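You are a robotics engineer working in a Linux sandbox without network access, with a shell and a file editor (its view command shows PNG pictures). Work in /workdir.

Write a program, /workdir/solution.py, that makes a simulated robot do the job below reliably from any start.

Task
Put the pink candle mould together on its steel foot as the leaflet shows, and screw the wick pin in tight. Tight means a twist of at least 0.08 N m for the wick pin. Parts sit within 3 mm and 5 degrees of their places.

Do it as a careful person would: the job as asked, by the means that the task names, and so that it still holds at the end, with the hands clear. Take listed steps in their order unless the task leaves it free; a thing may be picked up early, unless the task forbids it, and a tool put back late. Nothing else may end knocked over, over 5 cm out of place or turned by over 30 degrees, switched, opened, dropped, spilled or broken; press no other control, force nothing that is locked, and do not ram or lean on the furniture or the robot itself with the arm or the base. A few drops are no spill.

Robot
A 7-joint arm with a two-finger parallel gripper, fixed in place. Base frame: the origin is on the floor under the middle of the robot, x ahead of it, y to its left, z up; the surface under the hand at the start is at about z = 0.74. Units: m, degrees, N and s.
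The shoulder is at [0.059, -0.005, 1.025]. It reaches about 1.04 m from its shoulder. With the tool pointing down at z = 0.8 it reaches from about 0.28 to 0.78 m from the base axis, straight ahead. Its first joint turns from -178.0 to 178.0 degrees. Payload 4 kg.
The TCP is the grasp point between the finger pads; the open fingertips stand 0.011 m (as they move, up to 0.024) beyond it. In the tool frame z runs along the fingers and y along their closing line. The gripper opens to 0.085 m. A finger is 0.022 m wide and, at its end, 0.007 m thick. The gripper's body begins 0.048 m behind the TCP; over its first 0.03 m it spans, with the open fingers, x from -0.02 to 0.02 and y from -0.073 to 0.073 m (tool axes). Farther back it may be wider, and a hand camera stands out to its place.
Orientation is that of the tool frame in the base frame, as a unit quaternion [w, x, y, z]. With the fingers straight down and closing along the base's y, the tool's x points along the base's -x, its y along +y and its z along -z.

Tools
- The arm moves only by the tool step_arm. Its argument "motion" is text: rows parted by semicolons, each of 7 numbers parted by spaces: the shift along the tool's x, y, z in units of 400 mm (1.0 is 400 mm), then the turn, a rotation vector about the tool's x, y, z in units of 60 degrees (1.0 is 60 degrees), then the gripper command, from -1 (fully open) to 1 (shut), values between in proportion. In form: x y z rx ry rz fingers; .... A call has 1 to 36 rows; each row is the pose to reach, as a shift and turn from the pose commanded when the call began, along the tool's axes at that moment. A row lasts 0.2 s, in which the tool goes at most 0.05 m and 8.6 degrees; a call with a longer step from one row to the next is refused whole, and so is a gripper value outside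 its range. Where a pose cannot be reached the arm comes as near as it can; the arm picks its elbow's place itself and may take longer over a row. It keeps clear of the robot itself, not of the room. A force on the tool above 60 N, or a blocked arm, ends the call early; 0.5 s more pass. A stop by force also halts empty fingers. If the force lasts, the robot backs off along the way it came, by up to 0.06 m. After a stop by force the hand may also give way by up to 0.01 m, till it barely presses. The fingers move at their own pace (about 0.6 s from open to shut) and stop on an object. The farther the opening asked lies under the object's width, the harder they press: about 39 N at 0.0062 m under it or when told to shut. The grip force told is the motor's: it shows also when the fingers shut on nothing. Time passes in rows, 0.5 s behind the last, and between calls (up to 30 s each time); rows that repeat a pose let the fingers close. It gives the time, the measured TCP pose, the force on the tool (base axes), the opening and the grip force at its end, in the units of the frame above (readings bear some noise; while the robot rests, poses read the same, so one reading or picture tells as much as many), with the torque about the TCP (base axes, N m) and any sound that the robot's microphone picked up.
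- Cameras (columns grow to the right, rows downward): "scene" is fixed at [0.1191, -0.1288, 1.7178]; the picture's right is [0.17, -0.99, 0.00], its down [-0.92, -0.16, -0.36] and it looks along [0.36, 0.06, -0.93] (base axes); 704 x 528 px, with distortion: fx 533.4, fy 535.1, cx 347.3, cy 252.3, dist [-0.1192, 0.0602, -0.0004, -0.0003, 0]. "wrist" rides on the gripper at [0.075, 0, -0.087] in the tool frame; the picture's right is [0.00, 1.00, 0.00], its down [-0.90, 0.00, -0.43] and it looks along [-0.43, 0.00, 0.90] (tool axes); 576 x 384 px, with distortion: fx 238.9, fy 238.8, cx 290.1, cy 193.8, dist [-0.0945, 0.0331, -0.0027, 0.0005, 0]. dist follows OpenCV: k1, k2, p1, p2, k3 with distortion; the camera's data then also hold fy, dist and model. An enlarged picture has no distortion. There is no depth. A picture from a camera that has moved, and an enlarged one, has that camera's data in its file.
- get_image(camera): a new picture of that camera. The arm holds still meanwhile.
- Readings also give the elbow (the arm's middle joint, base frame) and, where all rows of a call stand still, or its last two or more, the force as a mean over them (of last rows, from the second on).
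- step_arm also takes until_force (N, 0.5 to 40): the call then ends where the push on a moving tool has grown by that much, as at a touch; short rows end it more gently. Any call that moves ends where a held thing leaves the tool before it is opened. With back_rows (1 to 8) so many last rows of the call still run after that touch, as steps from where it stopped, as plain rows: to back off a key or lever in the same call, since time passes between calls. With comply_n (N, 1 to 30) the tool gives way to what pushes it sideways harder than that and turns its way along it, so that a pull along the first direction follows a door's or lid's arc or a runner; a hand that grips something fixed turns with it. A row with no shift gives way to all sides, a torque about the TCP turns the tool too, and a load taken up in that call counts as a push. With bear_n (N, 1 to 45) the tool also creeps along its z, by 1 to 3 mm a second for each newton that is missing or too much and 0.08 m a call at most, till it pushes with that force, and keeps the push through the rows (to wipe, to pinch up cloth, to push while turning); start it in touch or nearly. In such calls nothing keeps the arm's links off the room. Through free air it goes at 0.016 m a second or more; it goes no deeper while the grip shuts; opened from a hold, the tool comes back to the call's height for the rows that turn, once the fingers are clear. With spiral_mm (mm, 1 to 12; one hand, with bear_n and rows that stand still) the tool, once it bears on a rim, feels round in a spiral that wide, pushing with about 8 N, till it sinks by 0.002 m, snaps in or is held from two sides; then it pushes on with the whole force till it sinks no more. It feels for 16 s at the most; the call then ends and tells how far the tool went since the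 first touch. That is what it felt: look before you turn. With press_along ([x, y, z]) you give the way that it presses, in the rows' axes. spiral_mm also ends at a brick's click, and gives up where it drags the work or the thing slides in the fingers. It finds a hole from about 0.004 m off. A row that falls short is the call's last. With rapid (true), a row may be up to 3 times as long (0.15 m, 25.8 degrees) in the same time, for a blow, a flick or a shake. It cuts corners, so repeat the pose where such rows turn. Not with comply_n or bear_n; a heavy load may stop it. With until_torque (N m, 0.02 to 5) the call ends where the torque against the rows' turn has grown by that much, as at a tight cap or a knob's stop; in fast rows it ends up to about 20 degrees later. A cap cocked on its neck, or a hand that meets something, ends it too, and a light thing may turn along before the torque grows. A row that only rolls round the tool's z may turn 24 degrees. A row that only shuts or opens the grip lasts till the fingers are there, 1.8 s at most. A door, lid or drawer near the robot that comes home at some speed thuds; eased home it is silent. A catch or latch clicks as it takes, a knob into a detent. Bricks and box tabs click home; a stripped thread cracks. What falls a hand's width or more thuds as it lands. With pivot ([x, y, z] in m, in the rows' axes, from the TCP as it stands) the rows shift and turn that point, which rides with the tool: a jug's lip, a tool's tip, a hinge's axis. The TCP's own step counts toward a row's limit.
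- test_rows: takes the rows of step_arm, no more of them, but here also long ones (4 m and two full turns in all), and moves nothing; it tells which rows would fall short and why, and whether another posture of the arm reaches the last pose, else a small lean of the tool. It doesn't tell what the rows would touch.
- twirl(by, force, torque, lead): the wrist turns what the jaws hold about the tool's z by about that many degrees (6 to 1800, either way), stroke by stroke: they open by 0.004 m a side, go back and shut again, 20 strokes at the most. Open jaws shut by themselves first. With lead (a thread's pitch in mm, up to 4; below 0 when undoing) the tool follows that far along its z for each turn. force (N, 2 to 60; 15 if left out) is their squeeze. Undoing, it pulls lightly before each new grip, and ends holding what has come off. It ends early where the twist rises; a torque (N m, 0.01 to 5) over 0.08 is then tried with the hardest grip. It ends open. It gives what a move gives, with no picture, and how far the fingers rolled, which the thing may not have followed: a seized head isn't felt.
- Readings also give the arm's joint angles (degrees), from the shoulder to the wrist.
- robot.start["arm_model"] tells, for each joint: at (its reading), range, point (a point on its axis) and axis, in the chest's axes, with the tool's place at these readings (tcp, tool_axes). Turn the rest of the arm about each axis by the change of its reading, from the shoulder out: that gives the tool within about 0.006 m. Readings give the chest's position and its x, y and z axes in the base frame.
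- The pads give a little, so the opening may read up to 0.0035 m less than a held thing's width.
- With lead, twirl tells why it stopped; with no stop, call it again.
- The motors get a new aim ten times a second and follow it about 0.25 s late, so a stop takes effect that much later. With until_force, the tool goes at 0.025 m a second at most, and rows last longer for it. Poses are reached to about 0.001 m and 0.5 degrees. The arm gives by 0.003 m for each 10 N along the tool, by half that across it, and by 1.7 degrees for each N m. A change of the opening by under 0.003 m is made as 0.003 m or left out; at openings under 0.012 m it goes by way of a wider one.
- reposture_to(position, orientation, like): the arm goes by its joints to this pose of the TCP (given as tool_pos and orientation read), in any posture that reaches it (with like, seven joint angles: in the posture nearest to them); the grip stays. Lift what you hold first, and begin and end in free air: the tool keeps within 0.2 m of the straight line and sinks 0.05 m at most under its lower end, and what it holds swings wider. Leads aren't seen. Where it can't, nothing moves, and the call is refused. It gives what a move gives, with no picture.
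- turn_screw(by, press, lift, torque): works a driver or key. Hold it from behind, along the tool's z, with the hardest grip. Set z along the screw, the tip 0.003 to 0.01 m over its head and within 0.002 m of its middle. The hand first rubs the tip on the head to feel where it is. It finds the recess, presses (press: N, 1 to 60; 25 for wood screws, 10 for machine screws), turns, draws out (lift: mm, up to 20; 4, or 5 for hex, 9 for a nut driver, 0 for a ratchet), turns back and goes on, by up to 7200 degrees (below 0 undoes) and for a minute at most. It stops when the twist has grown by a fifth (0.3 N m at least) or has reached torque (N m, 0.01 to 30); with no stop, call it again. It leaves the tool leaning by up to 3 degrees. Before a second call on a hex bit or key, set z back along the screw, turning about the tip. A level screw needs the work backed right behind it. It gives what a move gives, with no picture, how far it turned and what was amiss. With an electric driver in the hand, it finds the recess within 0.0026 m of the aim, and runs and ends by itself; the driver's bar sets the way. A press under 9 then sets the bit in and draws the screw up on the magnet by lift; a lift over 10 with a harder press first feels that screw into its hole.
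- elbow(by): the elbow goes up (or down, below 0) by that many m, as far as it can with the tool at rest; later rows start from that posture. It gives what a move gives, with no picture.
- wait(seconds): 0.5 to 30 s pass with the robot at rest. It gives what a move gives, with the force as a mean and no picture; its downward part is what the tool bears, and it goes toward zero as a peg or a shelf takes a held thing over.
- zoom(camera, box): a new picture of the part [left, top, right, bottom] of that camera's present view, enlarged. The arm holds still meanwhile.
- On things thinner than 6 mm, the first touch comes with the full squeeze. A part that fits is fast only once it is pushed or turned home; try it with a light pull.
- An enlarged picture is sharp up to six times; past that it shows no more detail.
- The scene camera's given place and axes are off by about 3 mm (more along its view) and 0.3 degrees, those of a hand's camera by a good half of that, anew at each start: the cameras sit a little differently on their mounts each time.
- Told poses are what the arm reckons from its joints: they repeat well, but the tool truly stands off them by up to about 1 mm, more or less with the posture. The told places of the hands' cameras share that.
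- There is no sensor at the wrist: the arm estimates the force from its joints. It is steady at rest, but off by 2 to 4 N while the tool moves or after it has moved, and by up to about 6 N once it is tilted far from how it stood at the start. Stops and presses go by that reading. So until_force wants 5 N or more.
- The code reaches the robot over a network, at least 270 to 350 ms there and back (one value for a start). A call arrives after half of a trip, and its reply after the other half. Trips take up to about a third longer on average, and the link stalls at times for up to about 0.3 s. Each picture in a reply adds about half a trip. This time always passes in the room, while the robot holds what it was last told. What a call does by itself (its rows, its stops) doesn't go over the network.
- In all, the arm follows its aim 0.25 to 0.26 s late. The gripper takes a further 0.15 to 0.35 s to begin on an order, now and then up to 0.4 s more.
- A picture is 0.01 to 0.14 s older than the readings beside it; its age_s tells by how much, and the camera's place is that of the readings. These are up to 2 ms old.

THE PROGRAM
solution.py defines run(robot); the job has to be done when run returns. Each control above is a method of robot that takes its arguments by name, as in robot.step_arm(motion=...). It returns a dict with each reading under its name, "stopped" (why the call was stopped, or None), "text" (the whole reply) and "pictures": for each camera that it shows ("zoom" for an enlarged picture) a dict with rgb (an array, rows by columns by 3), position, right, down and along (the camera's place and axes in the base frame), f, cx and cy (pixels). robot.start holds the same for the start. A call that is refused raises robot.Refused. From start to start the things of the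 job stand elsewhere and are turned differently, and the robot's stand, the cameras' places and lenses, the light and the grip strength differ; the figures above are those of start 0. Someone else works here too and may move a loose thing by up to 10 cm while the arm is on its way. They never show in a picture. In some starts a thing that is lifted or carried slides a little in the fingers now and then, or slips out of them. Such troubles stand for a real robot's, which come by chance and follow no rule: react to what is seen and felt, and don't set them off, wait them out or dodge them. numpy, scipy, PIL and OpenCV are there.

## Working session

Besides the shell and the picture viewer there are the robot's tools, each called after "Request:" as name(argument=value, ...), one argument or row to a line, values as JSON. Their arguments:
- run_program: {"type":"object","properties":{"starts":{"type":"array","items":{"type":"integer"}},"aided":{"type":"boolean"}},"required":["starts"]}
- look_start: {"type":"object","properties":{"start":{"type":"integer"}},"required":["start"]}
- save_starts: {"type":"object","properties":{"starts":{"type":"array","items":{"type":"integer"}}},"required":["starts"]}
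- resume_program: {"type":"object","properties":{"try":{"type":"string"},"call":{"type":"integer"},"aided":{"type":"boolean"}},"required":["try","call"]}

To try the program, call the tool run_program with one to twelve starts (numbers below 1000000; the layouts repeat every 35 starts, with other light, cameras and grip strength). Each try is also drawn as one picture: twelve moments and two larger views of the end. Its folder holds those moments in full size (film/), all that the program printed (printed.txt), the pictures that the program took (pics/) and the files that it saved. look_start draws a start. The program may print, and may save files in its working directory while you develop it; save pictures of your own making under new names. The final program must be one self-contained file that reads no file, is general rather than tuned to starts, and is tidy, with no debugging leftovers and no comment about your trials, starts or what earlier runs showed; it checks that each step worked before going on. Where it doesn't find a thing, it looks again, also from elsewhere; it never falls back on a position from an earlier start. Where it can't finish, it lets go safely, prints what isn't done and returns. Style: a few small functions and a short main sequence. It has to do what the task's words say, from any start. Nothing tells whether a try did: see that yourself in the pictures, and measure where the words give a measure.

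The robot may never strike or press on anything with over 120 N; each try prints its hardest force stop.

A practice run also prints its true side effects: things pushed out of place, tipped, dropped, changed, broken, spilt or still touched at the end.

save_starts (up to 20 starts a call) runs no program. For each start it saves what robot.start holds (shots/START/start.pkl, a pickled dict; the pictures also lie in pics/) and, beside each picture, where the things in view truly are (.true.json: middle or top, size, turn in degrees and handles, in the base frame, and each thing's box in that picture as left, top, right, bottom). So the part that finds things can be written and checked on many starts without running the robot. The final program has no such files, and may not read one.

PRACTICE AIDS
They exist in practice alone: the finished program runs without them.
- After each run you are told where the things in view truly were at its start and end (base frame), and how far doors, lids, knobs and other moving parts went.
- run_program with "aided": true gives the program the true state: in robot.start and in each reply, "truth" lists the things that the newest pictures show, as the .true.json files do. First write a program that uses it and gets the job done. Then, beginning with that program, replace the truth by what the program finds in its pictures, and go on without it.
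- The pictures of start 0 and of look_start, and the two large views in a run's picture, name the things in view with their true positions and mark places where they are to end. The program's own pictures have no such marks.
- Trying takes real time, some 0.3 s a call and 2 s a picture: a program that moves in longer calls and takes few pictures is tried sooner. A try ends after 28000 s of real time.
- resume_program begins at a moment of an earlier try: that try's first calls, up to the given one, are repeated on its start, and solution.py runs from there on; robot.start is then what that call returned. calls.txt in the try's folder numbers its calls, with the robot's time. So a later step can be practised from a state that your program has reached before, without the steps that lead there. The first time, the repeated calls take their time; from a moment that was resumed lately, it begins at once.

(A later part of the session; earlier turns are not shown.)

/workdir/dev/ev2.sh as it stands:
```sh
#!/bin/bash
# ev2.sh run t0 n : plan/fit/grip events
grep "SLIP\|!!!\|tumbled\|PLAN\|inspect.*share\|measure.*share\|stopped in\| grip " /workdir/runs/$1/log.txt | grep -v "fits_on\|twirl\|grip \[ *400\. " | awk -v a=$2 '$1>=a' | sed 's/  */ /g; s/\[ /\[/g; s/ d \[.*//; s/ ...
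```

```bash
cd /workdir; for s in 3 12; do t=$(grep INJECTED runs/021_start$s/log.txt | head -1 | awk '{print $1}'); echo == $s; dev/ev2.sh 021_start$s $t 400 | grep -v "find share 0.[012]\|grip \[39\|grip \[40" | head -26; done; echo == 2; dev/ev2.sh 021_start2 200 400 | head -16
```

```text
== 3
 426 SLIP at [563 153 899 8 0 0] travel set_in w 37.199999999999996 INJECTED: left the tool []
 426 !!! the wick pin slipped out of the fingers.
 596  v071 find share 0.35 [678 71 730 -158 87 -158]
 691  v083 find share 0.32 [666 -37 733 -105 83 -14]
 716  v086 find share 0.32 [767 80 744 13 87 -80]
 883  v108 find share 0.64 [685 101 746 178 0 -179]
 904 PLAN wick pin at [685 102 881 42 0 -180 ] grasp [-2 -12 74 80 50 180 ] 4 lean 50 41 ('table' ([578 -269 756 60  0  -90 ])) 5.3s
 919 locate v111 inspect share 0.61 [684 102 882 42 0 179]
 925 grip [674 110 806 -37 -50 0 ] w 3 
 940 grip [513 -234 769 -21 39 13 ] w 16 
 945 grip [535 -254 891 -22 31 12 ] w 84 
1042  v125 find share 0.35 [666 -39 734 -123 84 -33]
1141  v138 find share 0.50 [466 -206 752 115 83 -36]
1283  v156 find share 0.33 [770 109 755 -126 87 140 ]
1330 PLAN wick pin at [583 -269 742 152 85 0 ] grasp [-18 0 144 180 50 0 ] 25 lean 36 50 seat 4.8s
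1349 locate v162 inspect share 0.54 [583 -269 739 152 86 0]
1354 grip [457 -201 771 -28 -35 0 ] w 25 
1366 locate v163 measure share 0.65 [608 27 1027 90 48 -179]
1371 locate v164 measure share 0.66 [607 40 994 89 52 179]
1382 grip [608 33 904 90 51 0] w 37 
1384 locate v165 inspect share 0.62 [607 1 759 -90 0 0]
1384 !!! the wick pin does not sit right.
1396 PLAN wick pin at [607 1 759 -90 0 0] grasp [0 0 145 100 0 0] 25 lean 1 0 seat 7.3s
1410 locate v167 inspect share 0.15 [616 7 762 -90 0 0]
1410 !!! the wick pin is not where it was.
1425  v169 find share 0.68 [607 15 893 -7 0 1]
== 12
 332 SLIP at [675 25 1002 7 0 0] travel set_in w 37 INJECTED: left the tool ['heard: thud']
 332 !!! the wick pin slipped out of the fingers.
 427  v052 find share 0.52 [765 -135 754 141 83 29]
 450  v055 find share 0.49 [766 -136 753 75 84 -36 ]
 471  v058 find share 0.43 [764 -133 753 128 85 16]
 487 PLAN wick pin at [815 -258 742 112 85 0 ] grasp [-16 0 138 180 70 0 ] 25 lean 16 20 ('table' ([608 -231 753 150  90  0 ])) 5.3s
 504 locate v061 inspect share 0.61 [814 -258 740 112 85 0]
 510 grip [763 -131 768 -68 -15 0 ] w 24 
 523 grip [488 -161 769 -30 -20 0 ] w 36 
 540  v063 find share 0.52 [494 -166 753 -171 84 37]
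 556 PLAN wick pin at [609 -231 742 150 85 0 ] grasp [-18 0 144 180 50 0 ] 25 lean 36 50 seat 5.2s
 574 locate v066 inspect share 0.41 [609 -231 742 150 85 0]
 580 grip [484 -161 771 -29 -35 0 ] w 25 
 590 locate v067 measure share 0.65 [656 -52 1029 -89 49 -179]
 594 locate v068 measure share 0.64 [656 -50 994 -90 51 179]
 607 grip [657 -55 905 -90 51 0] w 37 
 609 locate v069 inspect share 0.70 [656 -18 758 89 0 0]
 609 !!! the wick pin does not sit right.
 621 PLAN wick pin at [656 -18 758 89 0 0] grasp [0 0 145 -100 0 0] 25 lean 1 0 seat 6.9s
 634 locate v071 inspect share 0.08 [649 -11 758 89 0 0]
 634 !!! the wick pin is not where it was.
 650  v073 find share 0.62 [657 -36 893 42 -2 2]
 666 PLAN wick pin at [658 -29 760 -94 3 0 ] grasp [0 0 145 80 0 0] 25 lean 3 0 seat 7.9s
 679 locate v076 inspect share 0.47 [658 -29 759 -94 3 0]
 682 locate v077 inspect share 0.58 [656 -36 759 119 0 0]
 874 !!! The mould is together and the wick pin is tight.
== 2
 201 grip [608 -184 829 -90 0 0] w 60 
 204 locate v029 inspect 292 yellow share 0.73 [608 -184 805 90 0 0]
 213 PLAN red band at [475 -175 740 47 0 0 ] grasp [0 0 23 -90 0 0 ] 52 lean 0 0 seat 3.6s
 227 locate v031 inspect 264 red share 0.89 [476 -173 740 47 0 0 ]
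 233 grip [476 -173 763 -43 0 0 ] w 52 
 239 locate v032 measure 264 red share 0.81 [608 -184 885 0 0 -179]
 242 locate v033 measure 264 red share 0.84 [607 -184 875 0 0 -180 ]
 248 grip [607 -184 849 0 0 0] w 64 
 250 locate v034 inspect 264 red share 0.66 [607 -183 827 90 0 0]
 257 grip [398 -81 1229 0 -24 0] w 84 
 259 PLAN funnel at [453 -296 740 126 0 0 ] grasp [0 0 32 -135 0 0 ] 54 lean 0 0 seat 3.4s
 272 locate v036 inspect 707 steel share 0.85 [453 -294 740 -53 0 0]
 279 grip [453 -294 772 -8 0 0 ] w 52 
 285 locate v037 measure 707 steel share 0.41 [613 -190 888 -43 12 -180 ]
 285 refine v037 measure 707 share 0.37 [609 -185 857 69 -4 10]
 285 refine v037 measure 707 share 0.38 [609 -186 857 73 -5 10]
```

```bash
cd /workdir && cat src/b_arm.py
```

```text
# ---------------------------------------------------------------- the arm

TABLE = 740
DOWN = pose(roll=180)                                     # fingers down, camera toward +x
LOOKING = DOWN @ pose(pitch=25)                           # the camera looks straight down
MOUNT = pose(75.1, 0, -87.7, pitch=-25.5) @ pose(yaw=90)  # the wrist camera as told, in the tool frame
SHOULDER, WRIST, REACH = np.array([60, 0, 1025]), (0, 0, -309.5), 722
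HOME = pose(400, -80, 1230) @ LOOKING                     # the whole table is in view from here
HOME_JOINTS = [0, -12, 14, 88, 0, 80, 14]
OPEN = 85.2


class Setback(Exception):
    """A step did not work out, but may at another try."""


class Impasse(Exception):
    """The job cannot be finished."""


def lean(T):
    """The angle between a tool's z and straight down."""
    return np.degrees(np.arccos(np.clip(-T[2, 2], -1, 1)))


def bearing(T):
    return np.degrees(np.arctan2(T[1, 3], T[0, 3] - SHOULDER[0]))


def wrist_roll(T):
    """About where the last joint stands at that tool pose."""
    return (np.degrees(np.arctan2(T[0, 1], -T[1, 1])) - bearing(T) + 180) % 360 - 180


def stretch(T):
    return norm(apply(T, WRIST) - SHOULDER)


def within_reach(T):
    """The same place, with the hand leaning toward the robot as far as the arm's length asks."""
    frame = pose(*T[:3, 3], yaw=bearing(T))
    for angle in range(45):
        leaning = frame @ pose(pitch=-angle) @ inv(frame) @ T
        if stretch(leaning) <= REACH:
            break
    return leaning


def route(start, goal, step):
    """Poses on the straight way to the goal, turning the way round that the wrist can."""
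    turn = wrist_roll(goal) + bearing(goal) - wrist_roll(start) - bearing(start)
    shift = goal[:3, 3] - start[:3, 3]
    facing = pose(*-start[:3, 3]) @ start
    tilt = to_vector(inv(pose(*goal[:3, 3], yaw=turn) @ facing) @ goal)
    n = 1 + int(max(norm(shift) / step, (abs(turn) + norm(tilt)) / 6))
    return [pose(*start[:3, 3] + k * shift, yaw=k * turn) @ facing @ from_vector(k * tilt) for k in np.arange(1, n + 1) / n]


class Arm:
    """tool: the TCP's pose. load: the part that is held. grasp: the tool's pose in that part's frame."""

    def __init__(self, robot):
        self.robot, self.lens = robot, robot.start["pictures"]["wrist"]
        self.opening, self.load, self.grasp = OPEN, None, None
        self.correction, self.calibrated = np.eye(4), False
        self.read(robot.start)

    def read(self, reply, aim=None):
        """Take over a reply. Unless the move was stopped, its aim is exacter than the reading."""
        self.reply, self.width = reply, 1000 * reply["grip_width"]
        self.tool = pose(*1000 * np.array(reply["tool_pos"]))
        self.tool[:3, :3] = Rotation.from_quat(np.roll(reply["orientation"], -1)).as_matrix()
        if aim is not None and not reply["stopped"] and norm(to_vector(inv(aim) @ self.tool)) < 2:
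            self.tool = aim
        if self.load and (self.width < self.opening + 2 or "left the tool" in (reply["stopped"] or "")):
            part, self.load = self.load, None
            part.last = self.tool @ inv(self.grasp)
            raise Setback(f"the {part.name} slipped out of the fingers")
        return not reply["stopped"]

    def rows(self, poses):
        rows = [np.r_[to_vector(inv(self.tool) @ T) / np.repeat((400, 60), 3), 1 - 2 * self.opening / OPEN] for T in poses]
        return "; ".join(" ".join(f"{v:.6f}" for v in row) for row in rows)

    def move(self, *goals, step=30, guard=None):
        """Go straight from goal to goal, step mm a row. False if that was stopped, as by a force of guard N."""
        poses = [T for a, b in zip((self.tool,) + goals, goals) for T in route(a, b, step)]
        for first in range(0, len(poses), 28):
            leg = poses[first:first + 28]
            if not self.read(self.robot.step_arm(motion=self.rows(leg), **({"until_force": guard} if guard else {})), leg[-1]):
                return False
        return True

    def can_follow(self, *goals):
        poses = []
        for a, b in zip((self.tool,) + goals, goals):
            poses += [within_reach(T) for T in route(a, b, 50)[4:-1:5]] + [b]
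        return "would fall short" not in self.robot.test_rows(motion=self.rows(poses))

    def unwind(self):
        """At home, bring the joints back to their plain posture if they have drifted from it."""
        if norm(np.subtract(self.reply["joint angles"], HOME_JOINTS)) > 60:
            self.read(self.robot.reposture_to(position=self.reply["tool_pos"], orientation=self.reply["orientation"], like=HOME_JOINTS))

    def grip(self, opening):
        self.opening = np.clip(opening, 0, OPEN)
        self.move(self.tool)

    def fingers(self):
        return Shape(solids=hand(round(self.width)).at(self.tool).solids[:7])

    def look(self, points, margin, blockers=Shape()):
        """An enlarged picture of these points. It also tells the tool's pose most exactly."""
        p = apply(inv(self.tool @ MOUNT), points)
        p[:, 2] = np.maximum(p[:, 2], 30)
        p = np.vstack([p + (margin, margin, 0), p - (margin, margin, 0)])
        K = np.array([[self.lens["f"], 0, self.lens["cx"]], [0, self.lens["fy"], self.lens["cy"]], [0, 0, 1]])
        pixels = cv2.projectPoints(p, np.zeros(3), np.zeros(3), K, np.array(self.lens["dist"]))[0][:, 0]
        size = np.array(self.lens["rgb"].shape[1::-1])
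        low = np.clip(pixels.min(0), 0, size - 40)
        box = np.r_[low, np.clip(pixels.max(0), low + 40, size)].astype(int)
        data = self.robot.zoom(camera="wrist", box=box.tolist())["pictures"]["zoom"]
        camera = pose(*1000 * np.array(data["position"]))
        camera[:3, :3] = Rotation.from_matrix(np.c_[data["right"], data["down"], data["along"]]).as_matrix()
        self.tool = camera @ inv(MOUNT)
        return Picture(data, camera @ self.correction, blockers + self.fingers())

    def calibrate(self):
        """Find how the camera truly sits on the hand, from the open finger pads."""
        picture = self.look(apply(self.tool, OPEN_PADS.points), 8)
        picture.blockers = Shape()
        guesses = [self.tool @ pose(*shift) for shift in itertools.product((-3, 0, 3), repeat=3)]
        pads, share = best(refine([picture], OPEN_PADS, T, (5, 5, 5, 0.01, 0.01, 0.01)) for T in guesses)
        if share > 0.6:
            self.correction, self.calibrated = inv(self.tool @ MOUNT) @ self.tool @ inv(pads) @ picture.camera, True


# ---------------------------------------------------------------- the things

RESTING = (20, 20, 0.3, 0.1, 0.1, 20)   # the freedom of a thing that stands on the table
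SEEN = 0.38                             # the share of its edges that a thing must show


class Thing:
    """Something on the table. ring: the colour, height, and inner and outer radius of the ring
    that it shows from above. period: the turn after which it looks the same.
    pose is None while it is not known; last is then where it was last."""

    def __init__(self, name, shape, colour=None, ring=None, period=180):
        self.name, self.shape, self.colour, self.ring, self.period = name, shape, colour, ring, period
        self.pose = self.last = None

    def lose(self):
        self.pose, self.last = None, self.pose

    def turned(self, T):
        middle = pose(*self.shape.points.mean(0)[:2])
        return [T @ middle @ pose(yaw=yaw) @ inv(middle) for yaw in range(0, self.period, 6)]


class Part(Thing):
    """A piece of the mould. height: that of its seat on the foot. entry: how far above the seat
    it is still free. grips: (turn, width) of the ways to take it by its top, with the fingertips
    at height tips. pinches: (point, turn, width) of the ways to take it when it has fallen over."""
    centre, size = np.array([0, 0, 6]), 34      # what shows most of it however it lies
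    tilts, overturn = range(-30, 31, 5), 90     # how far a grip may lean; how far it may turn over till it looks the same
    bite = 4                                    # how far a pinch reaches past its point
    play = (2.5, 2.5, 3.2, 3.5, 3.5, 4)         # how far off its seat it may seem

    def __init__(self, name, shape, colour, ring, height, entry, tips, grips, pinches, period=180):
        super().__init__(name, shape, colour, ring, period)
        self.entry, self.tips, self.grips, self.pinches = entry, tips, grips, pinches
        self.seats = [pose(z=height, yaw=yaw) for yaw in range(0, 360, min(period, 180))]
        self.seat, self.tried = None, []

    def fingertips(self, yaw, tilt):
        return pose(0, 0, self.tips + 11 * abs(np.sin(np.radians(tilt))), yaw, tilt)

    def grasps(self):
        """(Tool pose in the part's frame, width, whether it can be fitted so) for each way to take it."""
        for (yaw, width), tilt in itertools.product(self.grips, self.tilts):
            yield self.fingertips(yaw, tilt) @ DOWN @ pose(z=-fingertip(width)), width, True
        for (point, yaw, width), tilt, flip in itertools.product(self.pinches, range(0, 151, 10), (0, 180)):
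            yield pose(*point, yaw, tilt) @ DOWN @ pose(z=self.bite - fingertip(width), yaw=flip), width, False

    def find(self, pictures, place):
        """Its pose, any way up, with its centre near that place, and the share of its edges that were met."""
        guesses, centred = [], pose(*-self.centre)
        for tilt in range(0, self.overturn + 1, 15):
            spins = np.linspace(0, self.period, 1 + int(self.period / 15.1 * np.sin(np.radians(tilt))), endpoint=False)
            guesses += [pose(*place, yaw, tilt) @ pose(yaw=spin) for spin in spins for yaw in range(0, 360, 15)]
        found, share = locate_tumbled(pictures, self.shape.at(centred), guesses, 5, self.colour)
        return found @ centred, share

    def settled(self, T):
        """A measured pose, made to rest on the table where it nearly does."""
        return levelled(T) if stands(T) else T


class Half(Part):
    centre, size, overturn = np.array([12, 0, 42]), 40, 180

    def __init__(self):
        pinches = [((14.5, 0, 18), 0, 50), ((14.5, 0, 18), 180, 50), ((14.5, 15, 15), 90, 29), ((14.5, -15, 15), 270, 29)]
        super().__init__("mould half", HALF, "pink", ("pink", 46, 0, 26), 16, 21, 72, [(0, 35), (180, 35)], pinches, 360)

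    def fingertips(self, yaw, tilt):
        """The pads must stay clear of the other half."""
        return pose(1.5 + 11 / np.cos(np.radians(tilt))) @ super().fingertips(yaw, tilt)


class Band(Part):
    def __init__(self, colour, a, b, height):
        grips = [(0, 2 * b), (180, 2 * b), (90, 2 * a), (270, 2 * a)]
        super().__init__(colour + " band", band_shape(a, b), colour, (colour, 8, b - 4, a + 5), height, 112 - height,
                         2.5, grips, [(self.centre, yaw, width) for yaw, width in grips])


class Funnel(Part):
    centre, size, overturn = np.array([0, 0, 14]), 28, 180

    def __init__(self):
        super().__init__("funnel", FUNNEL, "steel", ("steel rim", 28, 22, 28), 100, 12, 12,
                         [(yaw, 54) for yaw in range(0, 360, 45)], [((0, 0, 15), yaw, 54) for yaw in range(0, 360, 90)])


class Pin(Part):
    centre, size, tilts, bite = np.array([0, 0, 133]), 13, range(-10, 56, 5), 7
    play = (8, 8, 4.5, 5, 5, 16)

    def __init__(self):
        pinches = [((0, 0, z), yaw, width) for z, width in ((133, 25), (104, 4), (85, 4)) for yaw in range(0, 360, 20)]
        super().__init__("wick pin", PIN, "black", None, 21, 89, 121, [(yaw, 25) for yaw in range(0, 360, 20)], pinches, 30)

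    def find(self, pictures, place):
        knob, centred = darkest_point(pictures, place), pose(*-self.centre)
        tips = knob - Rotation.from_euler("ZY", np.mgrid[0:360:1, 0:181:2].reshape(2, -1).T, degrees=True).apply(self.centre)
        tips = tips[tips[:, 2] > TABLE - 5]
        guesses = [pointing(knob, knob - tip) for tip in (tips[0], tips[-1], *rod_ends(pictures, knob, tips))]
        found, share = locate_tumbled(pictures, PIN.at(centred), guesses, 2, self.colour)
        return pointing(found[:3, 3], found[:3, 2]) @ centred, share

    def settled(self, T):
        tip, knob = apply(T, [(0, 0, 0), self.centre])
        for end, resting in (tip, 2), (knob, 12.4 + 4.4 * min(0, T[2, 2])):
            if abs(end[2] - TABLE - resting) < 9:
                end[2] = TABLE + resting
        return from_vector(np.r_[knob, np.degrees(np.cross(T[:3, 2], unit(knob - tip)))]) @ pose(*-apply(T, self.centre)) @ T


class Bench:
    """What is known of the things on the table."""

    def __init__(self):
        self.foot = Thing("foot", FOOT, "brass", ("brass", 30, 0, 11))
        self.stand = Thing("pin stand", STAND, "wood", ("wood", 45, 0, 46), period=90)
        self.leaflet, self.pin = Thing("leaflet", LEAFLET), Pin()
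        self.parts = [Half(), Half(), Band("blue", 31, 27, 46), Band("yellow", 28.5, 24.5, 66),
                      Band("red", 26, 22, 86), Funnel(), self.pin]
        self.first_view, self.places = None, []

    def fitted(self):
        return [part for part in self.parts if part.seat is not None]

    def loose(self):
        return [part for part in self.parts if part.seat is None]

    def things(self):
        return [self.foot, self.stand, self.leaflet] + self.loose()

    def free_seats(self, part):
        taken = [heading(twin.seat) for twin in self.fitted() if twin.shape is part.shape and twin is not part]
        return [seat for seat in part.seats if heading(seat) not in taken]

    def set_seat(self, part, seat):
        part.seat = seat
        self.foot.shape = sum((part.shape.at(part.seat) for part in self.fitted()), FOOT)

    def others(self, *left_out):
        return sum((thing.shape.at(thing.pose) for thing in self.things() if thing.pose is not None and thing not in left_out), Shape())

    def headroom(self, points):
        """How far these points keep clear of the table and the leaflet."""
        leaflet = np.inf if self.leaflet.pose is None else LEAFLET.clearance(apply(inv(self.leaflet.pose), points))
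        return min(points[:, 2].min() - TABLE, leaflet)

    def outside(self, points):
        """How far these points lie outside the stretch of table where the job's things stood."""
        return norm(points[..., :2] - np.clip(points[..., :2], np.min(self.places, 0), np.max(self.places, 0)), axis=-1)

    def free_spots(self, part):
        """A few roomy places on the table, within easy reach and not far from the part."""
        grid = np.mgrid[-300:301:10, -300:301:10].reshape(2, -1).T + self.foot.pose[:2, 3]
        merit = (np.minimum(cdist(grid, self.others(part).points[::3, :2]).min(1), 90) - 3 * self.outside(grid)
                 - 0.1 * norm(grid - part.pose[:2, 3], axis=1) - 0.2 * abs(norm(grid, axis=1) - 580))
        for _ in range(3):
            spot = grid[merit.argmax()]
            merit[norm(grid - spot, axis=1) < 100] = -np.inf
            yield spot

    def relief(self, least):
        """A map of how high things stand within 12 mm of each place."""
< truncated lines 306-408 >
...w):
        pictures = []
        for x, y, z in place + [(-40, 110, 290), (-200, 0, 290), (-40, -110, 290)]:
            travel(arm, bench, pose(max(340, x), y, z) @ LOOKING)
            pictures.append(arm.look([place], 150 if part is bench.pin else 85, bench.others()))
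            for twin in bench.parts:
                if twin.shape is part.shape and twin.pose is not None:
                    pictures[-1].ignore(apply(twin.pose, twin.shape.points))
        found, share = part.find(pictures, place)
        fits += [(found, share * (bench.headroom(apply(found, part.shape.points)) > -9))] + fits_on_seats(pictures, bench, part)
        if best(fits)[1] > 0.52:
            break
    found, share = best(fits)
    return None if share < 0.4 else part.settled(found)


def check_known(bench, overview):
    """Give up the pose of what is no longer there, among the standing things and the fitted parts that could be knocked off."""
    def is_there(thing):
        overview.blockers = bench.others(thing)
        found, share = refine([overview], thing.shape, thing.pose, RESTING, thing.colour)
        return share > 0.25 and norm(found[:3, 3] - thing.pose[:3, 3]) < 6

    for thing in bench.things():
        if thing.pose is not None and thing is not bench.leaflet and stands(thing.pose) and not is_there(thing):
            thing.lose()
    for part in bench.fitted():
        if bench.foot.pose is not None and (len(bench.fitted()) <= 2 or isinstance(part, Funnel)):
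            seat = part.seat
            bench.set_seat(part, None)
            if is_there(part):
                bench.set_seat(part, seat)
            else:
                part.lose()
    overview.blockers = Shape()


def survey(arm, bench):
    """Check from above where everything is; look from elsewhere too until the next part is found."""
    for n, shift in enumerate([(0, 0, 0), (70, -150, -30), (70, 140, -30), (160, 0, -30)]):
        travel(arm, bench, pose(*shift) @ HOME)
        if arm.opening < OPEN:
            arm.grip(OPEN)
        if not arm.calibrated:
            arm.calibrate()
        overview = arm.look(rectangle(300, 400, TABLE) + (arm.tool[0, 3] + 260, arm.tool[1, 3], 0), 0)
        bench.first_view = bench.first_view or overview
        if n == 0:
            check_known(bench, overview)
        for thing in bench.things():
            if thing.pose is None and (thing is bench.foot or bench.foot.pose is not None) and (thing.last is None or thing not in bench.parts):
                thing.pose = search(arm, bench, thing, overview)
        if bench.foot.pose is None:
            continue
        for part in bench.fitted():
            part.pose = bench.foot.pose @ part.seat
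        for part in bench.loose():
            if part.pose is None and part.last is not None:
                part.pose = hunt(arm, bench, part, overview)
        if all(part.pose is not None for part in bench.loose()[:1]):
            return
    raise Impasse(f"the {'foot' if bench.foot.pose is None else bench.loose()[0].name} is not to be seen")


def sight_foot(arm, bench, shape, radius):
    """A picture of the foot and of a shape at or above it; the foot's pose is taken from it."""
    foot = bench.foot
    picture = arm.look(np.vstack([shape.points, apply(foot.pose, foot.shape.points)]), 8, bench.others(foot) + shape)
    found, share = locate(picture, foot.shape, [foot.pose], radius - 1, (radius, radius, 0.1, 0.01, 0.01, radius / 2))
    if share < 0.3:
        raise Setback("the foot is not where it was")
    foot.pose = levelled(found)
    return picture


def inspect(arm, bench, part):
    """Measure the part from close by, and note whether it sits on its seat. Returns its turn since it was last seen."""
    before, shape = part.pose, part.shape.at(part.pose)
    bench.set_seat(part, None)
    on_mould = norm(before[:2, 3] - bench.foot.pose[:2, 3]) < 10
    picture = sight_foot(arm, bench, shape, 2.5) if on_mould else arm.look(shape.points, 14)
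    picture.blockers = bench.others(part) + arm.fingers()
    guesses = part.turned(before) if part.shape is FUNNEL and not on_mould else [before]
    freedom = (3, 3, 3, 1, 1, 0.01) if part is bench.pin else RESTING if stands(before) else (3, 3, 3, 3, 3, 3)
    found, share = locate(picture, part.shape, guesses, 3 if on_mould else 10, freedom, part.colour)
    if on_mould:
        found, share = best([(found, share - 0.03)] + fits_on_seats([picture], bench, part))
    if share < SEEN:
        part.lose()
        raise Setback(f"the {part.name} is not where it was")
    part.pose = part.settled(found @ pose(yaw=180) if part.period == 180 and found[:3, 0] @ before[:3, 0] < 0 else found)
    for seat in bench.free_seats(part):
        if (abs(to_vector(inv(bench.foot.pose @ seat) @ found)) < part.play).all():
            bench.set_seat(part, seat)
    return norm(to_vector(inv(before) @ part.pose)[3:])


# ---------------------------------------------------------------- choosing a grasp

def strain(T, rise):
    """How awkward a tool pose is that must also be held some way higher."""
    beyond = max(stretch(T), stretch(raised(T, rise))) - REACH
    return lean(T) + lean(T) ** 2 / 60 + 0.04 * abs(wrist_roll(T)) + 2 * max(0, abs(wrist_roll(T)) - 150) + 10 * max(0, beyond)


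def crowding(bench, tool, width, obstacles):
    """A cost for the hand coming close to the obstacles, the table or the wall behind it, at that pose and on its way there."""
    points = apply(inv(tool), obstacles.points)
    points = points[(abs(points[:, :2]) < 110).all(1) & (points[:, 2] < 40)]
    gap = hand(width).clearance(np.vstack([points + (0, 0, back) for back in (0, 20, 45)] + [(0, 0, 999)]))
    behind = apply(tool, WRIST)[0] - bench.foot.pose[0, 3] - 160
    return 3 * max(0, 6 - gap) + 150 * max(0, 1 - min(gap, bench.headroom(apply(tool, hand(width).points)))) + 3 * max(0, behind)


def resting_places(bench, part, obstacles):
    """(Cost, pose) for the ways to set the part down, upright or else on its side, by how well it can be taken from there."""
    righting = [(grasp, width) for grasp, width, fits in part.grasps() if lean(grasp) < 56 and (fits or part is not bench.pin)]
    lies = [(350, pose(pitch=90) @ pose(yaw=spin)) for spin in range(0, 360, 90)] + [(100, np.eye(4))] * (part is not bench.pin)
    for (cost, lie), spot, yaw in itertools.product(lies, bench.free_spots(part), range(0, 360, 30)):
        points = apply(lie, part.shape.points)
        T = pose(*spot, TABLE - 1, yaw) @ pose(*-(points.min(0) + points.max(0))[:2] / 2, -points[:, 2].min()) @ lie
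        room = cdist(apply(T, part.shape.points[::8])[:, :2], obstacles.points[::3, :2]).min()
        ways = cheapest((strain(T @ grasp, 20), T @ grasp, width) for grasp, width in righting if lean(T @ grasp) < 56)
        if room > 12 and ways:
            yield cost + min(extra + crowding(bench, tool, width + 14, obstacles) for extra, tool, width in ways[:6]), T


def destinations(bench, part, grasp, width, fits, rests):
    """(Cost, seat or None, pose) for the best few places to bring the part to with that grasp."""
    seats = [(strain(bench.foot.pose @ seat @ grasp, part.entry), seat, bench.foot.pose @ seat) for seat in bench.free_seats(part) if fits]
    spots = []
    for cost, T in rests:
        if lean(T @ grasp) < 56:
            drop = max(0, TABLE + 3 - apply(T @ grasp, hand(width).points)[:, 2].min())
            spots.append((cost + 4 * drop + strain(T @ grasp, 20), None, raised(T, drop)))
    return cheapest(seats)[:3] + cheapest(spots)[:3]


def cheapest(options):
    return sorted(options, key=lambda option: option[0])


def plan(arm, bench, part):
    """How to take the part and where to: the grasp, its width, the seat (None where the
    part has to be set down better first), and the pose in which it is to be let go."""
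    obstacles, options = bench.others(part), []
    rests, with_part = list(resting_places(bench, part, obstacles)), obstacles + part.shape.at(part.pose)
    for grasp, width, fits in part.grasps():
        tool = part.pose @ grasp
        if lean(tool) < 56:
            cost = (strain(tool, 65 if part is bench.pin else 20) + crowding(bench, tool, width + 14, with_part)
                    + 0.3 * width + 10 * (part.shape is HALF and grasp[0, 0] < 0)
                    + 100 * sum(norm(to_vector(inv(earlier) @ tool)) < 25 for earlier in part.tried))
            options += [(cost + extra + crowding(bench, T @ grasp, width + 8, obstacles), grasp, width, seat, T)
                        for extra, seat, T in destinations(bench, part, grasp, width, fits, rests)]
    for _, grasp, width, seat, T in cheapest(options)[:200]:
        if arm.can_follow(within_reach(part.pose @ grasp @ pose(z=-45)), part.pose @ grasp, T @ grasp):
            return grasp, width, seat, T
    part.lose()
    raise Setback(f"there is no way to take the {part.name}")


# ---------------------------------------------------------------- handling a part

def pick(arm, part, grasp, width):
    """Close in on the part and grip it."""
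    tool = part.pose @ grasp
    part.lose()
    arm.move(within_reach(tool @ pose(z=-45)))
    arm.move(tool, step=5, guard=8)
    if norm(arm.tool[:3, 3] - tool[:3, 3]) < 4:
        arm.grip(width - 10)
    if not -3 < arm.width - width < 2.5:
        part.tried.append(tool)
        arm.grip(width + 14)
        raise Setback(f"the fingers missed the {part.name}")
    arm.load, arm.grasp = part, grasp


def release(arm, back):
    """Open the fingers a little and draw them back."""
    arm.load = None
    arm.grip(max(arm.opening, arm.width) + 12)
    arm.move(within_reach(arm.tool @ pose(z=-back)), step=10)


def put_down(arm, bench, T):
    travel(arm, bench, T @ arm.grasp)
    arm.move(T @ arm.grasp, step=3, guard=8)
    arm.load.last = T
    release(arm, 45)


def measure(arm, bench, radius):
    """See the held part and the mould in one picture, and correct the grasp by it."""
    part = arm.load
    picture = sight_foot(arm, bench, part.shape.at(arm.tool @ inv(arm.grasp)), radius)
    picture.blockers = bench.others() + arm.fingers()
    guesses = [arm.tool @ pose(z=12) @ pose(pitch=pitch) @ pose(z=-12) for pitch in np.arange(-12, 13, 1.5)]
    flat = isinstance(part, (Half, Band))
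    freedom = (4, 0.7, 4, 0.7 if flat else 1.5, 6, 0.7 if flat else 3)
    tool, share = locate(picture, part.shape.at(inv(arm.grasp)), guesses, 8, freedom, part.colour)
    held = tool @ inv(arm.grasp)
    if isinstance(part, Funnel):        # it may roll between the pads
        held, share = best(refine([picture], FUNNEL, held @ pose(yaw=yaw), (1, 1, 1, 1, 1, 5)) for yaw in range(-18, 19, 3))
    if share < SEEN:
        raise Setback(f"the {part.name} is not to be seen in the hand")
    arm.grasp = inv(held) @ arm.tool


def set_in(arm, bench, seat):
    """Carry the held part to the mould, line it up by sight and lower it onto its seat."""
    part, foot = arm.load, bench.foot

    def above(height, beside):
        """The tool's pose for that; a half comes in from beside, clear of the other one."""
        return raised(foot.pose @ seat @ pose(beside * isinstance(part, Half)) @ arm.grasp, height)

    travel(arm, bench, above(part.entry, 20))
    measure(arm, bench, 6)
    for guard in (10, 15, 20):
        over = above(part.entry, 4)
        arm.move(within_reach(raised(over, max(0, arm.tool[2, 3] - over[2, 3]))), step=8)
        arm.move(over, step=5, guard=10)
        measure(arm, bench, 1.5)
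        arm.move(above(part.entry, 0.25), step=3)
        arm.move(above(0, 0.25), step=3, guard=guard)
        short = arm.tool[2, 3] - above(0, 0)[2, 3]
        if short < 1.5 or (short < 20 and guard == 20 and isinstance(part, (Band, Pin))):   # these can drop the last bit
            part.pose = foot.pose @ seat
            return release(arm, part.entry + 30 if isinstance(part, Band) else 45)
        arm.move(above(part.entry, 0.25), step=5)
    raise Setback(f"the {part.name} does not go onto its seat")


def fit(arm, bench, part):
    """Bring the part onto its seat, or one step nearer to that."""
    travel(arm, bench, HOME)
    arm.unwind()
    grasp, width, seat, target = plan(arm, bench, part)
    arm.opening = width + 14
    travel(arm, bench, part.pose @ grasp @ pose(z=-45))
    if not arm.move(within_reach(part.pose @ grasp @ pose(z=-45)), step=5, guard=10):
        part.tried.append(part.pose @ grasp)
        part.lose()
        raise Setback(f"something is in the way to the {part.name}")
    if inspect(arm, bench, part) > 15 or part.seat is not None:
        return
    pick(arm, part, grasp, width)
    if seat is None:
        part.tried.append(arm.tool)
        return put_down(arm, bench, target)
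    set_in(arm, bench, seat)
    inspect(arm, bench, part)
    if part.seat is None:
        raise Setback(f"the {part.name} does not sit right")


def screw_in(arm, bench):
    """Take the knob from straight above and turn it until it holds the torque twice running."""
    pin, facing, turned = bench.pin, pose(yaw=bearing(bench.foot.pose)) @ DOWN, 0
    arm.opening = 40
    travel(arm, bench, pose(*apply(pin.pose, (0, 0, 190))) @ facing)
    inspect(arm, bench, pin)
    if pin.seat is None or not arm.move(pose(*apply(pin.pose, (0, 0, 147))) @ facing, step=5, guard=8):
        raise Setback("the fingers do not get round the wick pin's knob")
    for _ in range(8):
        reply = arm.robot.twirl(by=1800, lead=0.7, torque=0.16)
        arm.read(reply)
        turned += reply["fingers rolled"]
        if "torque" in (reply["stopped"] or "") and reply["fingers rolled"] < 15:
            break
    else:
        raise Impasse("the wick pin does not come tight")
    if turned < 1200:
        raise Impasse("the wick pin is tight before it is all the way down")


def let_go(arm, bench):
    """Put back what the hand still holds."""
    if arm.load:
        put_down(arm, bench, arm.load.last)


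def assemble(arm, bench):
    """Fit the parts in their order, going by what is seen afresh after each part and each setback."""
    for _ in range(30):
        try:
            let_go(arm, bench)
            survey(arm, bench)
            if bench.loose():
                fit(arm, bench, bench.loose()[0])
            if not bench.loose():
                return screw_in(arm, bench)
        except (Setback, arm.robot.Refused) as setback:
            print(f"Trying again: {setback}.")
    raise Impasse("there were too many setbacks")


def run(robot):
    arm, bench = Arm(robot), Bench()
    arm.calibrate()
    try:
        assemble(arm, bench)
        print("The mould is together and the wick pin is tight.")
    except Impasse as impasse:
        print(f"Stopped: {impasse}. Not done:", *[f"fitting the {part.name}," for part in bench.loose()], "tightening the wick pin.")
        with contextlib.suppress(Setback, robot.Refused):
            let_go(arm, bench)
    arm.move(within_reach(raised(arm.tool, 80)), step=15)
```

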